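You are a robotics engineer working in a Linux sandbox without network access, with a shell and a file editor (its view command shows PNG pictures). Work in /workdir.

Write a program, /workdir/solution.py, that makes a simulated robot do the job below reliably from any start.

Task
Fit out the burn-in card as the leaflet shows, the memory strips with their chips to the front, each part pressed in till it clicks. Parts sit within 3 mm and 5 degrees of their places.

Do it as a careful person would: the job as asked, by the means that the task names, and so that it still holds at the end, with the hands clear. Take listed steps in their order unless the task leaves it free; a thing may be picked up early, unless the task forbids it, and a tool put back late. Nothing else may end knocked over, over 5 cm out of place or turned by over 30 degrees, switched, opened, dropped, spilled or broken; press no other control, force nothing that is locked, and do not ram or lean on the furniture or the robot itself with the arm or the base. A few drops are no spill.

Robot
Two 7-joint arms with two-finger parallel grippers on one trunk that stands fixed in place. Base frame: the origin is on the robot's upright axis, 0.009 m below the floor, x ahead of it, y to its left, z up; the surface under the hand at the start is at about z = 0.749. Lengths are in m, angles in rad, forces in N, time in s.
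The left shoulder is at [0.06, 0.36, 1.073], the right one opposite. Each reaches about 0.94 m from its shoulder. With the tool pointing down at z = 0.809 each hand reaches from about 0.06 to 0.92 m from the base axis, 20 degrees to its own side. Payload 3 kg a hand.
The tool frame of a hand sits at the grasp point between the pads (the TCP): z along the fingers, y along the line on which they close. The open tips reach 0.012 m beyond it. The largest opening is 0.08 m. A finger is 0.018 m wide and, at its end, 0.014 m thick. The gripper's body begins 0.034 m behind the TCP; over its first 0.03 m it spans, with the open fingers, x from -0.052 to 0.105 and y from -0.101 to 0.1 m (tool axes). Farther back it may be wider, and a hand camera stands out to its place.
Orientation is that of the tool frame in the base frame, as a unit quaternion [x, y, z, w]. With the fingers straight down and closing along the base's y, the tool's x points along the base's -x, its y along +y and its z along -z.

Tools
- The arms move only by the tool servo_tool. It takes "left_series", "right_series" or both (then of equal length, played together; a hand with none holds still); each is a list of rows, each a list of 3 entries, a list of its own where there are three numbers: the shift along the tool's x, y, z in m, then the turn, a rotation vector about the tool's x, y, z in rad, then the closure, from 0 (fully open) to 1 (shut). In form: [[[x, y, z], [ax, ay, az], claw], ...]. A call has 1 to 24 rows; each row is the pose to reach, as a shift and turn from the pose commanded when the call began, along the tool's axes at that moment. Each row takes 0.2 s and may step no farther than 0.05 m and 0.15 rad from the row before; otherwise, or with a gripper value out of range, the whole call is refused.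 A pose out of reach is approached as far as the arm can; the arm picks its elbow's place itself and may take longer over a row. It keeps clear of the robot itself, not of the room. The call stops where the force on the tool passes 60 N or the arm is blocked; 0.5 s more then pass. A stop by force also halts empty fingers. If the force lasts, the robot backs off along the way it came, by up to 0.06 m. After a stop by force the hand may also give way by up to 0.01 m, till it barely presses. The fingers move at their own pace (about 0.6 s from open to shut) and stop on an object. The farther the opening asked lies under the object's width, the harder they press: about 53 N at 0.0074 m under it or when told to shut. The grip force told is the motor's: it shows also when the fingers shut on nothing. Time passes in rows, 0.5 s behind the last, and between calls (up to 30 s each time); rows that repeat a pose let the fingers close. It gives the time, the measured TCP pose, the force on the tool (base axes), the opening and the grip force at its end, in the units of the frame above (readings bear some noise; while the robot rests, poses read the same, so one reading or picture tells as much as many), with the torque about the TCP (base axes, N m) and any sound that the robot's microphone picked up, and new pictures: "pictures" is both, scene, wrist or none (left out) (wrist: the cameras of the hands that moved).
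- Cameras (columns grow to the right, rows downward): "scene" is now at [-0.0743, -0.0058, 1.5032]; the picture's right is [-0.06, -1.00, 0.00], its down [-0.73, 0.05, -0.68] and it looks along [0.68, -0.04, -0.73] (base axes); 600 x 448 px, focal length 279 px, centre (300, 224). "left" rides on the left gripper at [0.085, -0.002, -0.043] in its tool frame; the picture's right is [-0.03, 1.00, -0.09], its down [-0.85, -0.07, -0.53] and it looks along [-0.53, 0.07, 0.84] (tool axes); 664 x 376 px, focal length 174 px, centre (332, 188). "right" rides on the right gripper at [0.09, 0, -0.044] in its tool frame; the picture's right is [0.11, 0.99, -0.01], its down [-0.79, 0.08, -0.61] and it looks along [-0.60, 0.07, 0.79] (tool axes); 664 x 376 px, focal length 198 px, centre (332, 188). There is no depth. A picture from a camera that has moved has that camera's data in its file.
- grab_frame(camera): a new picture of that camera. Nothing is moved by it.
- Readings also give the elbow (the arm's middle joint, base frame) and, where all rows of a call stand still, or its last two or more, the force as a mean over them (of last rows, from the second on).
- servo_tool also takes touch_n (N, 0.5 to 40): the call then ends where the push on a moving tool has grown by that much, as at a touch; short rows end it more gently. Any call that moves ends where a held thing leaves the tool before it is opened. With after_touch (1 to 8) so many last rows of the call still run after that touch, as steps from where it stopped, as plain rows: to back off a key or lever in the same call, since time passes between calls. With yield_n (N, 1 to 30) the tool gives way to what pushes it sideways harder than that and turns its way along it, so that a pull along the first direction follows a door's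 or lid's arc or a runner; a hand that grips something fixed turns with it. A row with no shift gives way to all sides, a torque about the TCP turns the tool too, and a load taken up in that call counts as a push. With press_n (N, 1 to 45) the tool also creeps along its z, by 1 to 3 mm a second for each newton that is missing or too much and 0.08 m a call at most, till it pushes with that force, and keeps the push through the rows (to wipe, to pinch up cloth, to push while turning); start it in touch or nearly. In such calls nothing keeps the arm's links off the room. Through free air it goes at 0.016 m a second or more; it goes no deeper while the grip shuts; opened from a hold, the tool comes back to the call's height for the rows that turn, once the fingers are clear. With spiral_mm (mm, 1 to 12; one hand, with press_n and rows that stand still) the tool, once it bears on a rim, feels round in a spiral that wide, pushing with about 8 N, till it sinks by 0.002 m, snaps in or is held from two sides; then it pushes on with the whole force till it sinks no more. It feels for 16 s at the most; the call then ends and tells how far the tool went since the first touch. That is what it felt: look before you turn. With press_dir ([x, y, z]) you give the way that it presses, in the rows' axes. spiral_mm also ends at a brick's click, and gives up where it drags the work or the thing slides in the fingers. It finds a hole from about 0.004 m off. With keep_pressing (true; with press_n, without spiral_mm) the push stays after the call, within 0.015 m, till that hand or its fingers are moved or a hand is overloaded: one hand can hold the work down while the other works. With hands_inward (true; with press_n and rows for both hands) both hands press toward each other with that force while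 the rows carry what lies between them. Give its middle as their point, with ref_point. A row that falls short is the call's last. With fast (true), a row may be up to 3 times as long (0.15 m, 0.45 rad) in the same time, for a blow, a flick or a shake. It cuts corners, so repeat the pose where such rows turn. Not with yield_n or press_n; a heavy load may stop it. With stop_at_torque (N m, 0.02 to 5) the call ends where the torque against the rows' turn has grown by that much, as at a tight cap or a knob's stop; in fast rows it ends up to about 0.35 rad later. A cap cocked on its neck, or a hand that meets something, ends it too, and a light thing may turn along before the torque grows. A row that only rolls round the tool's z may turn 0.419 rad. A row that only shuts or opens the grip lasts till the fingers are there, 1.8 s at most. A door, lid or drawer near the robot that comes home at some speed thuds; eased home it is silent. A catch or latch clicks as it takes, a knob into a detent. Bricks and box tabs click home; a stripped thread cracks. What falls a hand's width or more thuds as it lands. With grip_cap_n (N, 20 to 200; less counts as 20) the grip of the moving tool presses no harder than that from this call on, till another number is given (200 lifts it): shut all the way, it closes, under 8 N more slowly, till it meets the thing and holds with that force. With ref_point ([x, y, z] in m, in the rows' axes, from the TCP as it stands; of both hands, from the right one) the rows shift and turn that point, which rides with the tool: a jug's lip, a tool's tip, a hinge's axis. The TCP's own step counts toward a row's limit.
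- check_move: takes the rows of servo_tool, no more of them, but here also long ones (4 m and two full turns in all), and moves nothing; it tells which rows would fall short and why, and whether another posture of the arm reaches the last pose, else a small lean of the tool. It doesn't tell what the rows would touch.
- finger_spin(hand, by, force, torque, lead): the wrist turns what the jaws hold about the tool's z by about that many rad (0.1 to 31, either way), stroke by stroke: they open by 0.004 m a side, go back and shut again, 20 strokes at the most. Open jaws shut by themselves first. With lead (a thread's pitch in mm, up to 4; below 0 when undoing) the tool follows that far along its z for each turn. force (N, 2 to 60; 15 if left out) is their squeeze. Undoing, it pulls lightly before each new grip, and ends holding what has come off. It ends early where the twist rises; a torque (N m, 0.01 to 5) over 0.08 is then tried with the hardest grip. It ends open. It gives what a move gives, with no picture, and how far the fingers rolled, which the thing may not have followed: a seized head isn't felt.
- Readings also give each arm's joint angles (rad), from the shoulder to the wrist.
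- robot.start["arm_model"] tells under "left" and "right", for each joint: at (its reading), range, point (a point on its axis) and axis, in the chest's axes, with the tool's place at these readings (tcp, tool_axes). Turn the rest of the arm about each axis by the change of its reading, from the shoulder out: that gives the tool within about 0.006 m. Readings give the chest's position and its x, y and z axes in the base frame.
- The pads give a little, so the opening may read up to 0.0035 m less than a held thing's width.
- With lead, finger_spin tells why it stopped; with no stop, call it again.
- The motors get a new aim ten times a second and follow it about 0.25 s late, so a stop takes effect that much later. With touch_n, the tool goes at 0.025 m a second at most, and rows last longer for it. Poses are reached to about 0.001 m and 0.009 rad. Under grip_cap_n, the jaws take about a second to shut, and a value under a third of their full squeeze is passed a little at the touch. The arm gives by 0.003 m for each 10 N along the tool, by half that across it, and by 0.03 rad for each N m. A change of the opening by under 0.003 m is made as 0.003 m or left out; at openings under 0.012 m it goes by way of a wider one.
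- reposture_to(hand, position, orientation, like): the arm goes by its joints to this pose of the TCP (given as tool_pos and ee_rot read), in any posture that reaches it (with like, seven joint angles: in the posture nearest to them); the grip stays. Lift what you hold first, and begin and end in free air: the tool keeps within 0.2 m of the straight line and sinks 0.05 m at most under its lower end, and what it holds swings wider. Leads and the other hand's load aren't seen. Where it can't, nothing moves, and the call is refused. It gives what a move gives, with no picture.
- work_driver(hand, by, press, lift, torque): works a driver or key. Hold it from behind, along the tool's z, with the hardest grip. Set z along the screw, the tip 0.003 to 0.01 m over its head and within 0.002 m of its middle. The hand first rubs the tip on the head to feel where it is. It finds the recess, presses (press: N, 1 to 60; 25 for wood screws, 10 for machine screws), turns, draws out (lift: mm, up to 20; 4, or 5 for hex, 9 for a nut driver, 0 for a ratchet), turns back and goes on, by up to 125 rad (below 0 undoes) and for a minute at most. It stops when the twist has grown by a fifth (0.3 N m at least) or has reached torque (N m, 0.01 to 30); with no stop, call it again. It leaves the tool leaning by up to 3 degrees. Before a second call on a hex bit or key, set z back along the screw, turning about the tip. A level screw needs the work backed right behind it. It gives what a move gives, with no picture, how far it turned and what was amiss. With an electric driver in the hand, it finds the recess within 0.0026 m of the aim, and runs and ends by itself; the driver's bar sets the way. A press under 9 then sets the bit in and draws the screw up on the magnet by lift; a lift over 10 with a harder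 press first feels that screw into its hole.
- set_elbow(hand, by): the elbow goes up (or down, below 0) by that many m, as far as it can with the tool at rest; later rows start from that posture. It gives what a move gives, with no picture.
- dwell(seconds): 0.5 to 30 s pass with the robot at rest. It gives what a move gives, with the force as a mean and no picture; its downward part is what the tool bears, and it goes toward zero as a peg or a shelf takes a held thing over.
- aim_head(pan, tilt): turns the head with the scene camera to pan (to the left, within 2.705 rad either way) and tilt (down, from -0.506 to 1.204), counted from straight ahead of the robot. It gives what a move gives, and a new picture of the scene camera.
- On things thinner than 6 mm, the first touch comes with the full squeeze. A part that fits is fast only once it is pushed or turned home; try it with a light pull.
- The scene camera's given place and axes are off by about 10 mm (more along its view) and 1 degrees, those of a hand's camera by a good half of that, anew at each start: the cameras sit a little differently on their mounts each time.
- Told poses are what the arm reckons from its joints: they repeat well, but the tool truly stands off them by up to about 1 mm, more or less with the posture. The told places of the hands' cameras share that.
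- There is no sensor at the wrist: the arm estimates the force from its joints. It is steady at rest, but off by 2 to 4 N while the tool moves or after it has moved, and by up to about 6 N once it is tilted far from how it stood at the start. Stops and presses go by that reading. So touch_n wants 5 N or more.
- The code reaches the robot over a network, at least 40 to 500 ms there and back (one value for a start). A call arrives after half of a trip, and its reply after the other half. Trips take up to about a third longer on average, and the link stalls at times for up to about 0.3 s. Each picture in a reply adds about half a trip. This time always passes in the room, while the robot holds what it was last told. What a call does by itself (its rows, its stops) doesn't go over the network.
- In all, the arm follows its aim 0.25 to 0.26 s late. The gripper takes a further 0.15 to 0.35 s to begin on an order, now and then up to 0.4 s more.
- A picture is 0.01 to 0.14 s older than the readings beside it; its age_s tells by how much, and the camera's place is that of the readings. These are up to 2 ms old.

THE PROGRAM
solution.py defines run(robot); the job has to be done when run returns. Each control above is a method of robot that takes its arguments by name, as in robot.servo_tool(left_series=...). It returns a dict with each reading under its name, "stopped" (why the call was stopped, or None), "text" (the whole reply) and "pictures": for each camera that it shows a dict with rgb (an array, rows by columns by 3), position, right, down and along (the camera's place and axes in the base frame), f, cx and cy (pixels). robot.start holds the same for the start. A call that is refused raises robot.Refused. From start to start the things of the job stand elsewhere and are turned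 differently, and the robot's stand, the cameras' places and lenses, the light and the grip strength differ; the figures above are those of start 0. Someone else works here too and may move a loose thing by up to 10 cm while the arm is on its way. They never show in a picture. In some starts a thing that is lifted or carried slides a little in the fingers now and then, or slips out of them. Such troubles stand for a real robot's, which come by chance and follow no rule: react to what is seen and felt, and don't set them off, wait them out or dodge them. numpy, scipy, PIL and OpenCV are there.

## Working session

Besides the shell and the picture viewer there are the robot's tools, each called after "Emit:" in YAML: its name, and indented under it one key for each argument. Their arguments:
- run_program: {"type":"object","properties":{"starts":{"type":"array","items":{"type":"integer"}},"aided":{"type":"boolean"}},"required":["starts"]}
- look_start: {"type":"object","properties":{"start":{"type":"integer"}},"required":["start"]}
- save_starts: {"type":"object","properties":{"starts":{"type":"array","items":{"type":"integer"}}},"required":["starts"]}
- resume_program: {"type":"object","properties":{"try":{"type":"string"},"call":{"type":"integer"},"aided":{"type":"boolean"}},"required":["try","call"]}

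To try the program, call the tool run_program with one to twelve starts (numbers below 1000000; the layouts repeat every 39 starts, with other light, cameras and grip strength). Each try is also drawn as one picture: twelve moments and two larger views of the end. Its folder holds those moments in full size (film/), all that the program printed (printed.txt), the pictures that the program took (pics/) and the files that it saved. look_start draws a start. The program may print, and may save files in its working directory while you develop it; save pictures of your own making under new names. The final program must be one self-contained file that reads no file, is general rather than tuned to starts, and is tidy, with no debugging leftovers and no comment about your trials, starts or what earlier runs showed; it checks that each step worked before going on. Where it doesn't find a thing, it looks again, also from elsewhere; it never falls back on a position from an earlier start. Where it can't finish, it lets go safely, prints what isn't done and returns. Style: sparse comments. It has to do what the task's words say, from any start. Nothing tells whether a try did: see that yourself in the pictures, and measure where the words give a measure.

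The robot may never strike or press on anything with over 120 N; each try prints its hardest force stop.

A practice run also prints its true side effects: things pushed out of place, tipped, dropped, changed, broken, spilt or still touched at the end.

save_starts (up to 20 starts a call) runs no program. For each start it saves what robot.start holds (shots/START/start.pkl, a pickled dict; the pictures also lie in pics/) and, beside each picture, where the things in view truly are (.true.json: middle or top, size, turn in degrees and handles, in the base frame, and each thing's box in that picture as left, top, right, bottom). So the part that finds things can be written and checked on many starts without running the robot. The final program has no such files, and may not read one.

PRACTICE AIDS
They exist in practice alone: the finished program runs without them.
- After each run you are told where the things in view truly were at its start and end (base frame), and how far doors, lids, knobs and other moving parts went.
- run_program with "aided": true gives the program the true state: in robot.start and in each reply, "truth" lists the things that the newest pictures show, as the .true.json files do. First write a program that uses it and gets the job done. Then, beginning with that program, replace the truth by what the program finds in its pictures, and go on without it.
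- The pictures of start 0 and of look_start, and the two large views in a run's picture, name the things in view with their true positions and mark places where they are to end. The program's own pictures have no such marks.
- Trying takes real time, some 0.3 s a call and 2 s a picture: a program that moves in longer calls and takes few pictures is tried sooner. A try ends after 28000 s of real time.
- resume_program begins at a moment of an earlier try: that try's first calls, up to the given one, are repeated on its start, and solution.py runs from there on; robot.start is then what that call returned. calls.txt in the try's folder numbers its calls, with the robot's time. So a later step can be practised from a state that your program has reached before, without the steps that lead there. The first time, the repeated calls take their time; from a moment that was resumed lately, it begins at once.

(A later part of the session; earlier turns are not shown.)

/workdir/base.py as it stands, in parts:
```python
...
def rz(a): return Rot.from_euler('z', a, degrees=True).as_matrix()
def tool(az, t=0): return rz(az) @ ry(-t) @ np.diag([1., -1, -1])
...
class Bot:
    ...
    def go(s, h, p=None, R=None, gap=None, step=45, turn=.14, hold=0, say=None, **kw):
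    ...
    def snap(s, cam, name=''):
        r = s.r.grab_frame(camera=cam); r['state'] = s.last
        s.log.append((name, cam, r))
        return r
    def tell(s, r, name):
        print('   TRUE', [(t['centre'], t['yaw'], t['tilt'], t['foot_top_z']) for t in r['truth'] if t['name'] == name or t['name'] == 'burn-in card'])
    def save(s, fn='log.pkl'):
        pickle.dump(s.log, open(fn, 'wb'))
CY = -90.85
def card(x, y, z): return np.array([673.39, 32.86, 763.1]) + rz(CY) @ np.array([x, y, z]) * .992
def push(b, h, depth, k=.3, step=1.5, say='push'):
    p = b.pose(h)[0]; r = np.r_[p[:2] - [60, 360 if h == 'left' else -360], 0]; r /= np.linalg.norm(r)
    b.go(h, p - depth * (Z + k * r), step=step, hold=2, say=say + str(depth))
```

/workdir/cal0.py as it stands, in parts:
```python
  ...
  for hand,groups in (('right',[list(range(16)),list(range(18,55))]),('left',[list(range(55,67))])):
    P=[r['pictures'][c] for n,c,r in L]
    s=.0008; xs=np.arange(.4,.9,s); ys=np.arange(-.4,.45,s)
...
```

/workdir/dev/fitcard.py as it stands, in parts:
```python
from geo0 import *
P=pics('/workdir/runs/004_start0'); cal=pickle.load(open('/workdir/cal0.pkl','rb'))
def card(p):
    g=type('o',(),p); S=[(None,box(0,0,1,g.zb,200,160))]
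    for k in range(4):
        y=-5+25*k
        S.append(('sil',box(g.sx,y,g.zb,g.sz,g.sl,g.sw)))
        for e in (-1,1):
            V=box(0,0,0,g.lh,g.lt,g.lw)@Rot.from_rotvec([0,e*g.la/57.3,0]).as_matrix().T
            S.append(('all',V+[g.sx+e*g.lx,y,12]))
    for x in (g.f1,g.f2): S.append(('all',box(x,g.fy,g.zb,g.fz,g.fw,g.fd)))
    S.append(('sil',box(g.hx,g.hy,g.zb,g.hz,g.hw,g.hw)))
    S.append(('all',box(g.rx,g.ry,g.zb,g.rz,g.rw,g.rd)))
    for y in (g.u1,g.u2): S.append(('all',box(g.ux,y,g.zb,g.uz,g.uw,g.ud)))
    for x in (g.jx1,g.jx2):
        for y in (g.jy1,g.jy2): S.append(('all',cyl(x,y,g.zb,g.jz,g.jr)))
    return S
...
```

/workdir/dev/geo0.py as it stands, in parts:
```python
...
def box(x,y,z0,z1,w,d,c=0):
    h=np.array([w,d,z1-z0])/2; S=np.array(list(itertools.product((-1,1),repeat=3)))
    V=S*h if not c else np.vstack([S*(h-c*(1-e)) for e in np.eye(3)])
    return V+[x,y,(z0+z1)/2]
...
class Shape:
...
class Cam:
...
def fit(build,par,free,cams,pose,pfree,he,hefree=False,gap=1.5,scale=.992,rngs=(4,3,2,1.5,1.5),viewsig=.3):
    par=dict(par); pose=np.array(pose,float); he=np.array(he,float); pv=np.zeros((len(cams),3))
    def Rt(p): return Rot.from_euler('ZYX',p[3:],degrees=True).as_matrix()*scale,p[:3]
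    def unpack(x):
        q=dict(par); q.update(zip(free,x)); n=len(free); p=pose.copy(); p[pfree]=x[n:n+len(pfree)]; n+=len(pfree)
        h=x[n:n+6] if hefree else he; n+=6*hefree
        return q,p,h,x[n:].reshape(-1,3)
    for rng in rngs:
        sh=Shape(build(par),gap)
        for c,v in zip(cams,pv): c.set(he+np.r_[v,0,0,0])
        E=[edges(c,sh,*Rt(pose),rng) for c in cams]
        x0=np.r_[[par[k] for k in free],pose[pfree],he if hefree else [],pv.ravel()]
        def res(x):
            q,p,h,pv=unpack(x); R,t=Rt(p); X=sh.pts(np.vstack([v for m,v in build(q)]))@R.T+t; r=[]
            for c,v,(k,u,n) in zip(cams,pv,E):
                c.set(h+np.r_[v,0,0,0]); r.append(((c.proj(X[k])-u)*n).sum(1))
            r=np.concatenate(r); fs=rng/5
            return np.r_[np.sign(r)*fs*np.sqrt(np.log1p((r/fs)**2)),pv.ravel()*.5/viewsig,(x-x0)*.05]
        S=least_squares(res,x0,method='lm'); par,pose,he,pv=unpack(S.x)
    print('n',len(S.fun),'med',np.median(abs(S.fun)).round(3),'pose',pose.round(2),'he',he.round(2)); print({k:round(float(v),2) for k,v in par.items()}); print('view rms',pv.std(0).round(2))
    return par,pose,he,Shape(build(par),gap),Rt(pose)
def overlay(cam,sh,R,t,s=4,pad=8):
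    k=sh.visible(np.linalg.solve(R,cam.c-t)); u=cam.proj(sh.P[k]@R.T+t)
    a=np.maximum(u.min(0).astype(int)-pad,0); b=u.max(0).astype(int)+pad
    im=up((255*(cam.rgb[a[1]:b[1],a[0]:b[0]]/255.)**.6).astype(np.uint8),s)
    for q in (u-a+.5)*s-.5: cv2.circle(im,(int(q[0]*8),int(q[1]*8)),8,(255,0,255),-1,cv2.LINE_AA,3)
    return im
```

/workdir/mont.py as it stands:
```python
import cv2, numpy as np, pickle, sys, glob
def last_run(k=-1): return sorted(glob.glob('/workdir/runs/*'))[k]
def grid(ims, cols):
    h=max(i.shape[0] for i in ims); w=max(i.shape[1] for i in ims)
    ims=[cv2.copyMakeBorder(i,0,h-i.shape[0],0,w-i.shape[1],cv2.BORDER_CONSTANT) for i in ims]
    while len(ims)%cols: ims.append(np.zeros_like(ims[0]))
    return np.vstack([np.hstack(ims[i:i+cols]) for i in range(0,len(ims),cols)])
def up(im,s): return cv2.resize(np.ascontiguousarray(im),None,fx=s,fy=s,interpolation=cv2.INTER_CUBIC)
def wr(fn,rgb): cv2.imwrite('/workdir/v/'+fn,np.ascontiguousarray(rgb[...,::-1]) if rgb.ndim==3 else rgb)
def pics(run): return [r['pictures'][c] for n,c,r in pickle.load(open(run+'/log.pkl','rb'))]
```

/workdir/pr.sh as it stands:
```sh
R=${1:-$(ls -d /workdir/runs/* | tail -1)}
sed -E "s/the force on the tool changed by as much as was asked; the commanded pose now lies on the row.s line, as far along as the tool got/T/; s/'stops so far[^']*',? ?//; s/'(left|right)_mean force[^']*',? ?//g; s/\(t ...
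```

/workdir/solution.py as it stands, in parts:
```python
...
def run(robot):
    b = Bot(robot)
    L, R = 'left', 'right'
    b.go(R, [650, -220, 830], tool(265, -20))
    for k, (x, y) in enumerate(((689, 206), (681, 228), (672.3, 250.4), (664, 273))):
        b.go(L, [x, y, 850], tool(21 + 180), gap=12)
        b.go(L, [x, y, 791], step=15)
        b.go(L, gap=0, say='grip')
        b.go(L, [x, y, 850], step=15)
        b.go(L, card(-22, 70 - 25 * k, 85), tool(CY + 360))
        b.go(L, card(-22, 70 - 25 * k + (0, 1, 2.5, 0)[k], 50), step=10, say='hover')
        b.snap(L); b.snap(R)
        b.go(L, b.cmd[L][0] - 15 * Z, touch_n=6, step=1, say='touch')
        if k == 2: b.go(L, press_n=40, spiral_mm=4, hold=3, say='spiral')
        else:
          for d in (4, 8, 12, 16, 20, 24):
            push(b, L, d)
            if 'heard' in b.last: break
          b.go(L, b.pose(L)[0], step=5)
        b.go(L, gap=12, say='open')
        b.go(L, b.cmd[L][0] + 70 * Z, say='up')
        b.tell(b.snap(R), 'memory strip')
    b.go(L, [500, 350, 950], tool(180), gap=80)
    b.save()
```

View /workdir/v/a.png

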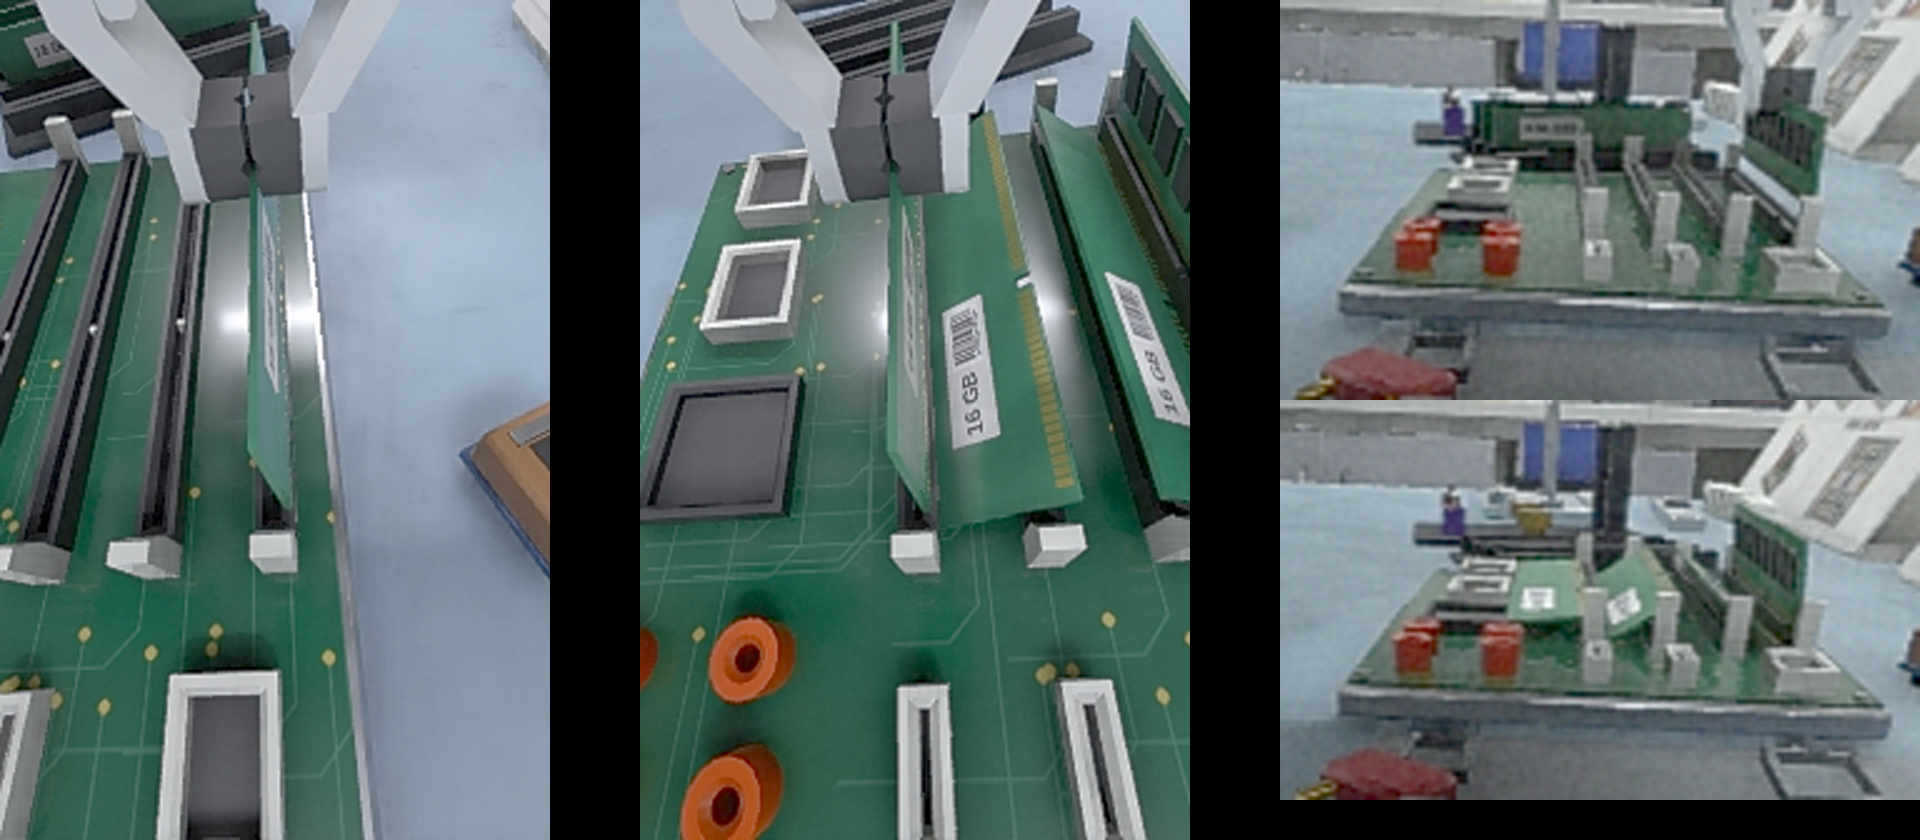

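```bash
cd /workdir/dev; cat > t.py <<'E'
from geo0 import *
src=open('fitcard.py').read(); exec(src[src.index('def card'):src.index('par=dict')])
par={'zb': 13.6, 'sx': -22.42, 'sz': 21.66, 'sl': 139.8, 'sw': 8.3, 'lh': 21.84, 'lt': 4.28, 'lw': 7.27, 'la': 10.63, 'lx': 70.04, 'f1': -76.43, 'f2': -26.45, 'fy': -51.98, 'fz': 20.91, 'fw': 33.02, 'fd': 25.0, 'hx': 23.55, 'hy': -52.09, 'hz': 19.45, 'hw': 34.59, 'rx': 82.62, 'ry': 59.96, 'rz': 20.93, 'rw': 25.07, 'rd': 18.97, 'u1': 22.02, 'u2': -5.0, 'ux': 82.6, 'uz': 21.37, 'uw': 21.37, 'ud': 8.19, 'jx1': 67.1, 'jx2': 86.1, 'jy1': -36.0, 'jy2': -64.02, 'jz': 23.16, 'jr': 6.04}
cal=pickle.load(open('/workdir/cal0.pkl','rb'))
P=pics('/workdir/runs/004_start0')
_,pose,he,sh,_=fit(card,par,[],[Cam(p) for p in P[55:60]],[668,100,749,-82,0,0],[0,1,2,3],cal['left'][:6]*1000,True,gap=2)
LL=pickle.load(open('/workdir/runs/007_start0/log.pkl','rb'))
for i in (0,9):
    c=Cam(LL[i][2]['pictures']['left'])
    _,pose,_,sh,(R,t)=fit(card,par,[],[c],[673.39,32.43,749.62,-90.85,0,0],[0,1,2,3],he,gap=2,viewsig=.01)
    s=LL[i][2]['state']; p=np.array(s['left_tool_pos'])*1000; Rt=Rot.from_quat(s['left_ee_rot']).as_matrix()
    print(p,[t for t in LL[i][2]['truth'] if t['name']=='memory strip' and t['centre'][2]>.79])
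    st=Shape([('all',box(0,0,5,36,132,1.3))]+[('all',box(0,e*7.7,-9,12,18,14)) for e in (-1,1)])
    print((c.c-p)@Rt)
wr('a.png',overlay(c,st,Rt,p,3,30)[::-1,::-1])
E
python3 t.py | grep -v "^{'zb"
```

```text
n 2755 med 0.125 pose [667.22 101.56 749.26 -81.62   0.     0.  ] he [-5.24 -0.61 -6.25 -4.4  -7.99  1.7 ]
view rms [0.12 0.11 0.11]
n 479 med 0.137 pose [673.17  32.8  749.26 -90.78   0.     0.  ] he [-5.24 -0.61 -6.25 -4.4  -7.99  1.7 ]
view rms [0. 0. 0.]
[743.7  53.9 813.2] [{'name': 'memory strip', 'centre': [0.744, 0.053, 0.792], 'size': [0.132, 0.003, 0.031], 'yaw': -91.0, 'tilt': 5, 'foot_top_z': [0.777, 0.808]}]
[ 87.72975671  -7.49392162 -46.49316459]
n 400 med 0.212 pose [672.92  32.79 748.96 -90.82   0.     0.  ] he [-5.24 -0.61 -6.25 -4.4  -7.99  1.7 ]
view rms [0. 0. 0.]
[668.4  55.1 812.3] [{'name': 'memory strip', 'centre': [0.669, 0.054, 0.792], 'size': [0.132, 0.003, 0.031], 'yaw': -91.0, 'tilt': 4, 'foot_top_z': [0.776, 0.808]}]
[ 87.74262931  -7.76091703 -46.87959113]
```

View /workdir/v/a.png

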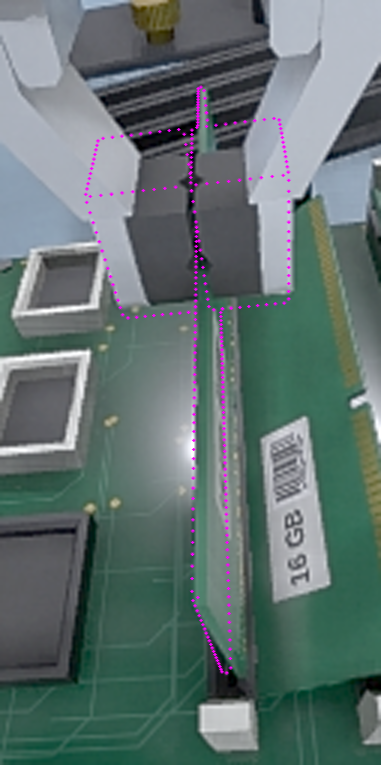

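```bash
cd /workdir; sed -i 's/k=.3, step/k=.22, step/' base.py; cat base.py > solution.py; cat >> solution.py <<'E'

def seat(b, h, ds=(4, 8, 12, 16, 20, 24)):
    for d in ds:
        push(b, h, d)
        if 'heard' in b.last: break
    b.go(h, b.pose(h)[0], step=5)

def run(robot):
    b = Bot(robot)
    L, R = 'left', 'right'
    b.go(R, [650, -220, 830], tool(265, -20))
    for k, (x, y) in enumerate(((689, 206), (681, 228), (672.3, 250.4), (664, 273))):
        b.go(L, [x, y, 850], tool(21 + 180), gap=12)
        b.go(L, [x, y, 783], step=15)
        b.go(L, gap=0)
        b.go(L, [x, y, 850], step=15)
        b.go(L, card(-22, 70 - 25 * k, 85), tool(CY + 360))
        b.go(L, card(-22, 69.5 - 25 * k + (0, 1, -1, 0)[k], 42), step=10, say='hover')
        b.snap(L, 'strip'); b.snap(R, 'strip')
        b.go(L, b.cmd[L][0] - 15 * Z, touch_n=6, step=1, say='touch')
        seat(b, L, (6, 12, 18, 24, 30))
        b.go(L, gap=12)
        b.go(L, b.cmd[L][0] + 70 * Z)
    b.tell(b.snap(R), 'memory strip')
    b.go(L, [500, 350, 950], tool(180), gap=80)
    b.go(R, [500, -220, 900], tool(230))
    for n, c, yaw, zg, w, sock, top in (('orange relay', (556.88, -292.76), -146.39, 5, 23, (83, 60, 7.3), 13.5), ('blade fuse', (472.59, -30.55), 144, 3, 19, (83, 22, 7.8), 5.7), ('bias link', (777.96, -239.61), 98.44, 5, 29, (77, -36, 9.5), 8.7)):
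        print(n)
        az = (yaw + 90) % 360; d = rz(az)[:, 0]
        g = np.r_[c, 749.3] - zg * d
        b.go(R, g + 80 * Z, tool(az), gap=w + 14)
        b.go(R, g + 13.3 * Z, step=12)
        b.go(R, gap=0, say='grip')
        b.go(R, g + 70 * Z, step=15)
        g = np.array([380, -230, 749.3]); d = rz(180)[:, 0]
        b.go(R, g + 70 * Z, tool(180))
        b.go(R, g + 14 * Z, step=12)
        b.go(R, gap=w + 14)
        b.go(R, g + 45 * Z, tool(180, 50))
        b.go(R, g + 16 * Z - 3.4 * d, step=5, say='tilted')
        b.go(R, gap=0, say='grip')
        b.go(R, g + 100 * Z, step=15)
        b.tell(b.snap(R, n), n)
        b.go(R, g + 100 * Z, tool(180, -40))
        if n == 'orange relay':
            b.go(R, g + 35 * Z, tool(180, -37), step=12)
            b.go(R, g + 10 * Z, touch_n=6, step=1, say='stand')
            b.go(R, gap=w + 14)
            q = b.pose(R)[0] + tool(180, -37) @ (tool(180, 50).T @ (-8 * Z + 3.4 * d))
            b.go(R, g + 60 * Z, step=15); b.go(R, R=tool(180))
            b.tell(b.snap(R, n), n)
            b.go(R, np.r_[q[:2], 800]); b.go(R, np.r_[q[:2], 776], step=10); b.go(R, gap=0, say='grip')
            b.go(R, g + 100 * Z, step=15)
            b.go(R, card(*sock) + 80 * Z, tool(CY + 270)); p = card(*sock) + 21 * Z
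        else:
            T = tool(CY + 270, -40)
            p = card(*sock) + top * Z - T @ (tool(180, 50).T @ ((-16 + (2.5 if w < 20 else 4.5)) * Z + 3.4 * d))
            b.go(R, p + 70 * Z, T)
        b.go(R, p + 14 * Z, step=10, say='hover')
        b.snap(R, n)
        b.go(R, p - 5 * Z, touch_n=6, step=1, say='touch')
        seat(b, R, (6, 12, 18, 24))
        b.go(R, gap=w + 10)
        b.go(R, b.cmd[R][0] + 70 * Z)
        b.go(R, R=tool(180))
        b.tell(b.snap(R, n), n)
    b.save()
E
```

```text
(no output)
```

Emit:
run_program:
  starts: [0]
  aided: true

```text
start 0: the program ran to its end; ended at 257 s after 150 calls; force stops 0; side effects: none; picture: runs/008_start0/film.png
truly, at the start (base frame, m): memory strip middle [0.664, 0.273, 0.771], turned -159.0 degrees; memory strip middle [0.672, 0.25, 0.771], turned -159.0 degrees; memory strip middle [0.681, 0.228, 0.771], turned -159.0 degrees; memory strip middle [0.689, 0.206, 0.771], turned -159.0 degrees; flash carrier middle [0.51, -0.148, 0.76], turned 131.0 degrees; flash carrier middle [0.805, -0.007, 0.76], turned 112.0 degrees; heat sink middle [0.514, 0.044, 0.76], turned 142.0 degrees; orange relay middle [0.557, -0.293, 0.757], turned -146.0 degrees; blade fuse middle [0.63, -0.255, 0.751], turned -171.0 degrees; blade fuse middle [0.473, -0.03, 0.751], turned 144.0 degrees; bias link middle [0.778, -0.24, 0.754], turned 98.0 degrees; bias link middle [0.612, -0.144, 0.76], turned 146.0 degrees; cube sensor middle [0.583, 0.339, 0.767], turned -82.0 degrees; round sensor middle [0.575, 0.392, 0.77], turned -82.0 degrees; clamp thumb nut middle [0.642, 0.345, 0.764], turned -82.0 degrees; memory strip holder middle [0.677, 0.238, 0.757], turned -69.0 degrees
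truly, at the end (base frame, m): memory strip middle [0.668, 0.055, 0.78], turned -91.0 degrees; memory strip middle [0.693, 0.055, 0.78], turned -91.0 degrees; memory strip middle [0.718, 0.054, 0.78], turned -91.0 degrees; memory strip middle [0.743, 0.054, 0.78], turned -91.0 degrees; flash carrier middle [0.805, -0.007, 0.76], turned 112.0 degrees; heat sink middle [0.514, 0.044, 0.76], turned 142.0 degrees; orange relay middle [0.732, -0.05, 0.78], turned 88.0 degrees; blade fuse middle [0.63, -0.255, 0.751], turned -171.0 degrees; blade fuse middle [0.694, -0.049, 0.774], turned 89.0 degrees; bias link middle [0.636, -0.042, 0.777], turned 89.0 degrees; bias link middle [0.612, -0.144, 0.76], turned 146.0 degrees; burn-in card middle [0.674, 0.033, 0.766], turned -91.0 degrees; plug holder middle [0.701, -0.143, 0.757], turned -92.0 degrees; round sensor middle [0.575, 0.392, 0.77], turned -82.0 degrees; cube sensor middle [0.583, 0.339, 0.767], turned -82.0 degrees; clamp thumb nut middle [0.642, 0.345, 0.764], turned -82.0 degrees
0.031, 0.766], -91.0, 0, [0.749, 0.783])]
blade fuse
grip right 181.1 at [474.3 -28.7 762.5] err [-0.1 -0.6 -0.1] [-0.2 -0.2 -0.1] F [0.9, -0.9, 0.2] op 0.0174 53.2 []
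tilted right 191.7 at [ 383.1 -230.4  766.7] err [-0.3 -0.4  1.4] [-0.3  0.2 -0.1] F [0.4, 0.4, -0.1] op 0.0325 0.0 []
grip right 193.0 at [ 383.1 -230.3  766.8] err [-0.3 -0.3  1.5] [-0.3  0.1 -0.1] F [0.4, 0.3, -0.2] op 0.0162 53.1 []
   TRUE [([0.373, -0.23, 0.835], 92.0, 87, [0.832, 0.839])]
hover right 202.7 at [680.7 -50.3 794.1] err [ 0.2 -0.7  0.2] [-0.2  0.2 -0.2] F [-0.5, -0.2, -0.6] op 0.0162 52.9 []
touch right 206.3 at [680.2 -50.5 786.1] err [-0.3 -0.9 11.2] [-0.2  0.2 -0.2] F [0.9, -0.4, -0.7] op 0.0162 53.3 ["stopped in row 12 (right hand): the force on the tool changed by as much as was asked; the commanded pose now lies on the row's line, as far along as the tool got"]
push6 right 208.3 at [678.9 -50.1 782.2] err [-0.1  1.   2.1] [ 0.1 -0.1  0.1] F [-1.1, 1.8, 5.2] op 0.0162 53.0 []
push12 right 210.8 at [678.4 -50.  780.5] err [ 1.9  1.3 10.3] [ 0.2 -1.2 -0. ] F [2.0, 0.0, 22.6] op 0.0162 52.9 ['heard: snap']
   TRUE [([0.694, -0.049, 0.774], 89.0, 0, [0.765, 0.784]), ([0.674, 0.033, 0.766], -91.0, 0, [0.749, 0.783])]
bias link
grip right 221.7 at [ 783.2 -238.4  763.1] err [0.3 0.5 0.5] [ 0.  -0.1  0.2] F [0.3, -0.3, 0.6] op 0.0277 52.8 []
tilted right 232.7 at [ 384.4 -230.5  764.1] err [ 1.  -0.5 -1.2] [ 0.2 -0.1  0.3] F [-0.2, -0.6, -0.9] op 0.0426 0.0 []
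grip right 234.4 at [ 384.  -230.1  764.3] err [ 0.6 -0.1 -1. ] [ 0.2 -0.2  0.3] F [-0.8, -0.3, 0.0] op 0.0277 53.4 []
   TRUE [([0.372, -0.231, 0.838], 90.0, 90, [0.834, 0.843]), ([0.612, -0.144, 0.76], 146.0, 90, [0.755, 0.764])]
hover right 243.6 at [625.2 -42.7 797.7] err [ 0.1  0.1 -0.9] [ 0.1 -0.2  0. ] F [-0.1, 1.1, 0.9] op 0.0277 53.0 []
touch right 246.3 at [625.8 -42.3 791.9] err [ 0.7  0.5 12.3] [ 0.1 -0.2  0. ] F [0.7, -0.8, -0.1] op 0.0277 52.6 ["stopped in row 9 (right hand): the force on the tool changed by as much as was asked; the commanded pose now lies on the row's line, as far along as the tool got"]
push6 right 248.4 at [625.8 -42.3 787.1] err [1.2 0.6 1.2] [ 0.1 -0.3 -0.1] F [7.3, 2.8, 1.6] op 0.0277 53.0 []
push12 right 251.0 at [625.3 -42.2 785.5] err [ 1.8  1.4 10.4] [ 0.2 -0.7 -0. ] F [6.6, 4.9, 21.1] op 0.0277 53.0 ['heard: snap']
   TRUE [([0.636, -0.042, 0.777], 89.0, 0, [0.763, 0.791]), ([0.612, -0.144, 0.76], 146.0, 90, [0.755, 0.764]), ([0.674, 0.033, 0.766], -91.0, 0, [0.749, 0.783])]
```

```bash
cd /workdir; bash pr.sh | head -44 | cut -c1-200
```

```text
hover left 13.6 at [743.2 53.7 805.3] err [0.5 0. 0.5] [-0.1 -0.1 -0. ] F [0.9, -0.8, -0.1] op 0.0017 53.2 []
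touch left 15.9 at [742.2 54.1 800.3] err [-0.5 0.4 10.5] [-0.1 0.1 -0.1] F [-1.7, 0.1, 0.9] op 0.0017 53.0 ["stopped in row 6 (left hand): T"]
push6 left 18.0 at [742.1 54.2 796.1] err [ 1.1 -0.4 1.8] [-0. -0.2 0. ] F [0.2, -1.1, 2.4] op 0.0017 52.9 []
push12 left 20.5 at [741.9 54.1 792.5] err [ 2.2 -1.2 8.4] [-0.1 -0.6 0. ] F [1.2, -1.5, 11.4] op 0.0017 53.3 ['heard: snap']
hover left 34.7 at [719.3 53.4 804.8] err [ 0.5 -0.6 0. ] [ 0.1 -0.1 -0.1] F [0.6, -0.2, 1.1] op 0.0017 53.0 []
touch left 37.9 at [719.9 53.2 799.5] err [ 1.1 -0.8 9.7] [ 0.2 -0.1 -0. ] F [-0.2, -0.5, 1.9] op 0.0017 52.8 ["stopped in row 10 (left hand): T"]
push6 left 40.0 at [718.5 53.6 798.3] err [-0.2 -0.2 4.8] [ 0.1 -0.1 -0. ] F [-3.0, -1.0, 10.4] op 0.0017 52.9 []
push12 left 42.2 at [717.6 54.2 792.5] err [ 1.5 -0.5 6.2] [-0.2 -0.4 -0.1] F [-0.2, -1.5, 12.7] op 0.0017 52.9 ['heard: snap']
hover left 58.5 at [691.2 54.9 804.5] err [-0.9 0.5 -0.3] [-0.3 0. 0.2] F [1.7, -0.9, -0.3] op 0.0017 52.7 []
touch left 62.6 at [692.7 54.3 791.3] err [ 0.6 -0.1 1.5] [-0.1 -0.2 0.2] F [4.2, -1.1, 4.0] op 0.0017 52.9 ['heard: snap']
push6 left 64.5 at [692.6 54.3 791.2] err [ 1.1 -0.6 5.9] [-0.2 -0.4 0.2] F [2.8, 0.2, 11.0] op 0.0017 53.0 []
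push12 left 66.6 at [692.6 54.3 791.2] err [ 2.4 -1.1 12. ] [-0.5 -0.6 0.2] F [1.3, -0.1, 21.3] op 0.0017 53.0 []
push18 left 68.6 at [692.6 54.3 791.1] err [ 3.6 -1.7 17.9] [-0.7 -0.8 0.2] F [-0.3, 0.6, 30.1] op 0.0017 53.1 []
push24 left 70.7 at [692.4 54.3 791. ] err [ 4.6 -2.3 23.9] [-0.8 -1.1 0.2] F [-0.2, 0.5, 39.5] op 0.0017 53.5 []
push30 left 72.8 at [692.4 54.3 791. ] err [ 5.9 -2.9 30. ] [-1.1 -1.4 0.2] F [-3.0, 2.6, 50.7] op 0.0017 52.8 []
hover left 90.2 at [668.1 55.2 804.4] err [-0.2 0.4 -0.4] [-0.2 -0.1 0.2] F [0.4, -0.8, 0.2] op 0.0017 52.6 []
touch left 94.4 at [668.2 55.1 791.1] err [-0.1 0.3 1.3] [ 0.1 -0.1 0.2] F [-0.7, -0.3, 5.4] op 0.0017 52.9 ['heard: snap']
push6 left 96.3 at [668. 55.1 791. ] err [ 1. -0.6 5.9] [-0.2 -0.5 0.2] F [0.5, -0.6, 12.9] op 0.0017 53.3 []
push12 left 98.3 at [668. 55.1 790.9] err [ 2.4 -1.2 11.9] [-0.4 -0.6 0.2] F [-2.2, 1.5, 23.3] op 0.0017 53.2 []
push18 left 100.4 at [668. 55.1 790.8] err [ 3.5 -1.8 17.9] [-0.6 -0.9 0.2] F [-3.7, 2.2, 32.2] op 0.0017 53.1 []
push24 left 102.5 at [668. 55.1 790.7] err [ 4.7 -2.4 23.9] [-0.7 -1. 0. ] F [-5.6, 1.2, 43.3] op 0.0017 52.5 []
push30 left 104.5 at [667.8 55.1 790.6] err [ 5.7 -3. 29.9] [-0.8 -1.5 0.2] F [-6.0, 3.3, 52.1] op 0.0017 53.4 []
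 TRUE [([0.668, 0.054, 0.78], -91.0, 1, [0.765, 0.796]), ([0.693, 0.054, 0.78], -91.0, 1, [0.765, 0.796]), ([0.718, 0.053, 0.78], -91.0, 0, [0.765, 0.796]), ([0.743, 0.053, 0.78], -91.0, 0, [0.765, 0.
orange relay
grip right 120.1 at [ 554.4 -288.2 761.8] err [ 0.3 0.4 -0.8] [ 0.1 -0.3 -0.4] F [-0.3, -0.6, 0.8] op 0.0218 53.2 []
tilted right 132.4 at [ 383.8 -228.9 764.5] err [ 0.4 1.1 -0.8] [ 0.4 -0.2 -0. ] F [0.0, -0.4, 1.6] op 0.037 0.0 []
grip right 133.5 at [ 383.8 -228.9 764.5] err [ 0.4 1.1 -0.8] [ 0.4 -0.2 -0. ] F [0.1, -0.2, 1.8] op 0.0218 53.1 []
 TRUE [([0.371, -0.23, 0.842], 90.0, 90, [0.834, 0.85])]
stand right 145.0 at [ 380.4 -229.2 773.3] err [ 0.4 0.8 14. ] [ 0.1 -0.2 -0.4] F [0.9, -2.1, 0.1] op 0.0218 53.6 ["stopped in row 13 (right hand): T"]
 TRUE [([0.386, -0.229, 0.764], 89.0, 0, [0.749, 0.778])]
grip right 152.9 at [ 388.3 -228.9 776. ] err [0.1 0.3 0. ] [-0.1 0.2 0.1] F [0.0, -0.1, 1.0] op 0.0218 53.3 []
hover right 158.8 at [731. -48.3 805.6] err [-0.7 2. 0.3] [ 0.1 -0.1 0.4] F [-0.2, -1.6, 0.1] op 0.0218 53.6 []
touch right 162.2 at [731. -47.9 797.3] err [-0.7 2.4 11. ] [ 0.1 -0.1 0.4] F [1.4, -0.2, 1.6] op 0.0218 53.3 ["stopped in row 12 (right hand): T"]
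push6 right 164.3 at [730.9 -48.3 797.3] err [1.1 0.2 6. ] [-0. -0.1 -0. ] F [0.1, 1.4, 12.1] op 0.0218 52.8 []
push12 right 166.4 at [730.8 -48.4 797.3] err [ 2.3 1. 12. ] [-0. -0.3 -0. ] F [0.1, 1.9, 22.4] op 0.0218 52.9 []
push18 right 168.4 at [730.8 -48.3 797.3] err [ 3.6 1.8 18. ] [-0.1 -0.3 -0. ] F [-0.9, 0.4, 31.7] op 0.0218 52.9 []
push24 right 170.5 at [730.6 -48.3 797.3] err [ 4.6 2.2 24. ] [-0.1 -0.7 0.1] F [1.3, 0.3, 40.2] op 0.0218 52.8 []
 TRUE [([0.732, -0.051, 0.78], 88.0, 0, [0.766, 0.795]), ([0.674, 0.031, 0.766], -91.0, 0, [0.749, 0.783])]
blade fuse
grip right 181.1 at [474.3 -28.7 762.5] err [-0.1 -0.6 -0.1] [-0.2 -0.2 -0.1] F [0.9, -0.9, 0.2] op 0.0174 53.2 []
tilted right 191.7 at [ 383.1 -230.4 766.7] err [-0.3 -0.4 1.4] [-0.3 0.2 -0.1] F [0.4, 0.4, -0.1] op 0.0325 0.0 []
grip right 193.0 at [ 383.1 -230.3 766.8] err [-0.3 -0.3 1.5] [-0.3 0.1 -0.1] F [0.4, 0.3, -0.2] op 0.0162 53.1 []
 TRUE [([0.373, -0.23, 0.835], 92.0, 87, [0.832, 0.839])]
hover right 202.7 at [680.7 -50.3 794.1] err [ 0.2 -0.7 0.2] [-0.2 0.2 -0.2] F [-0.5, -0.2, -0.6] op 0.0162 52.9 []
```

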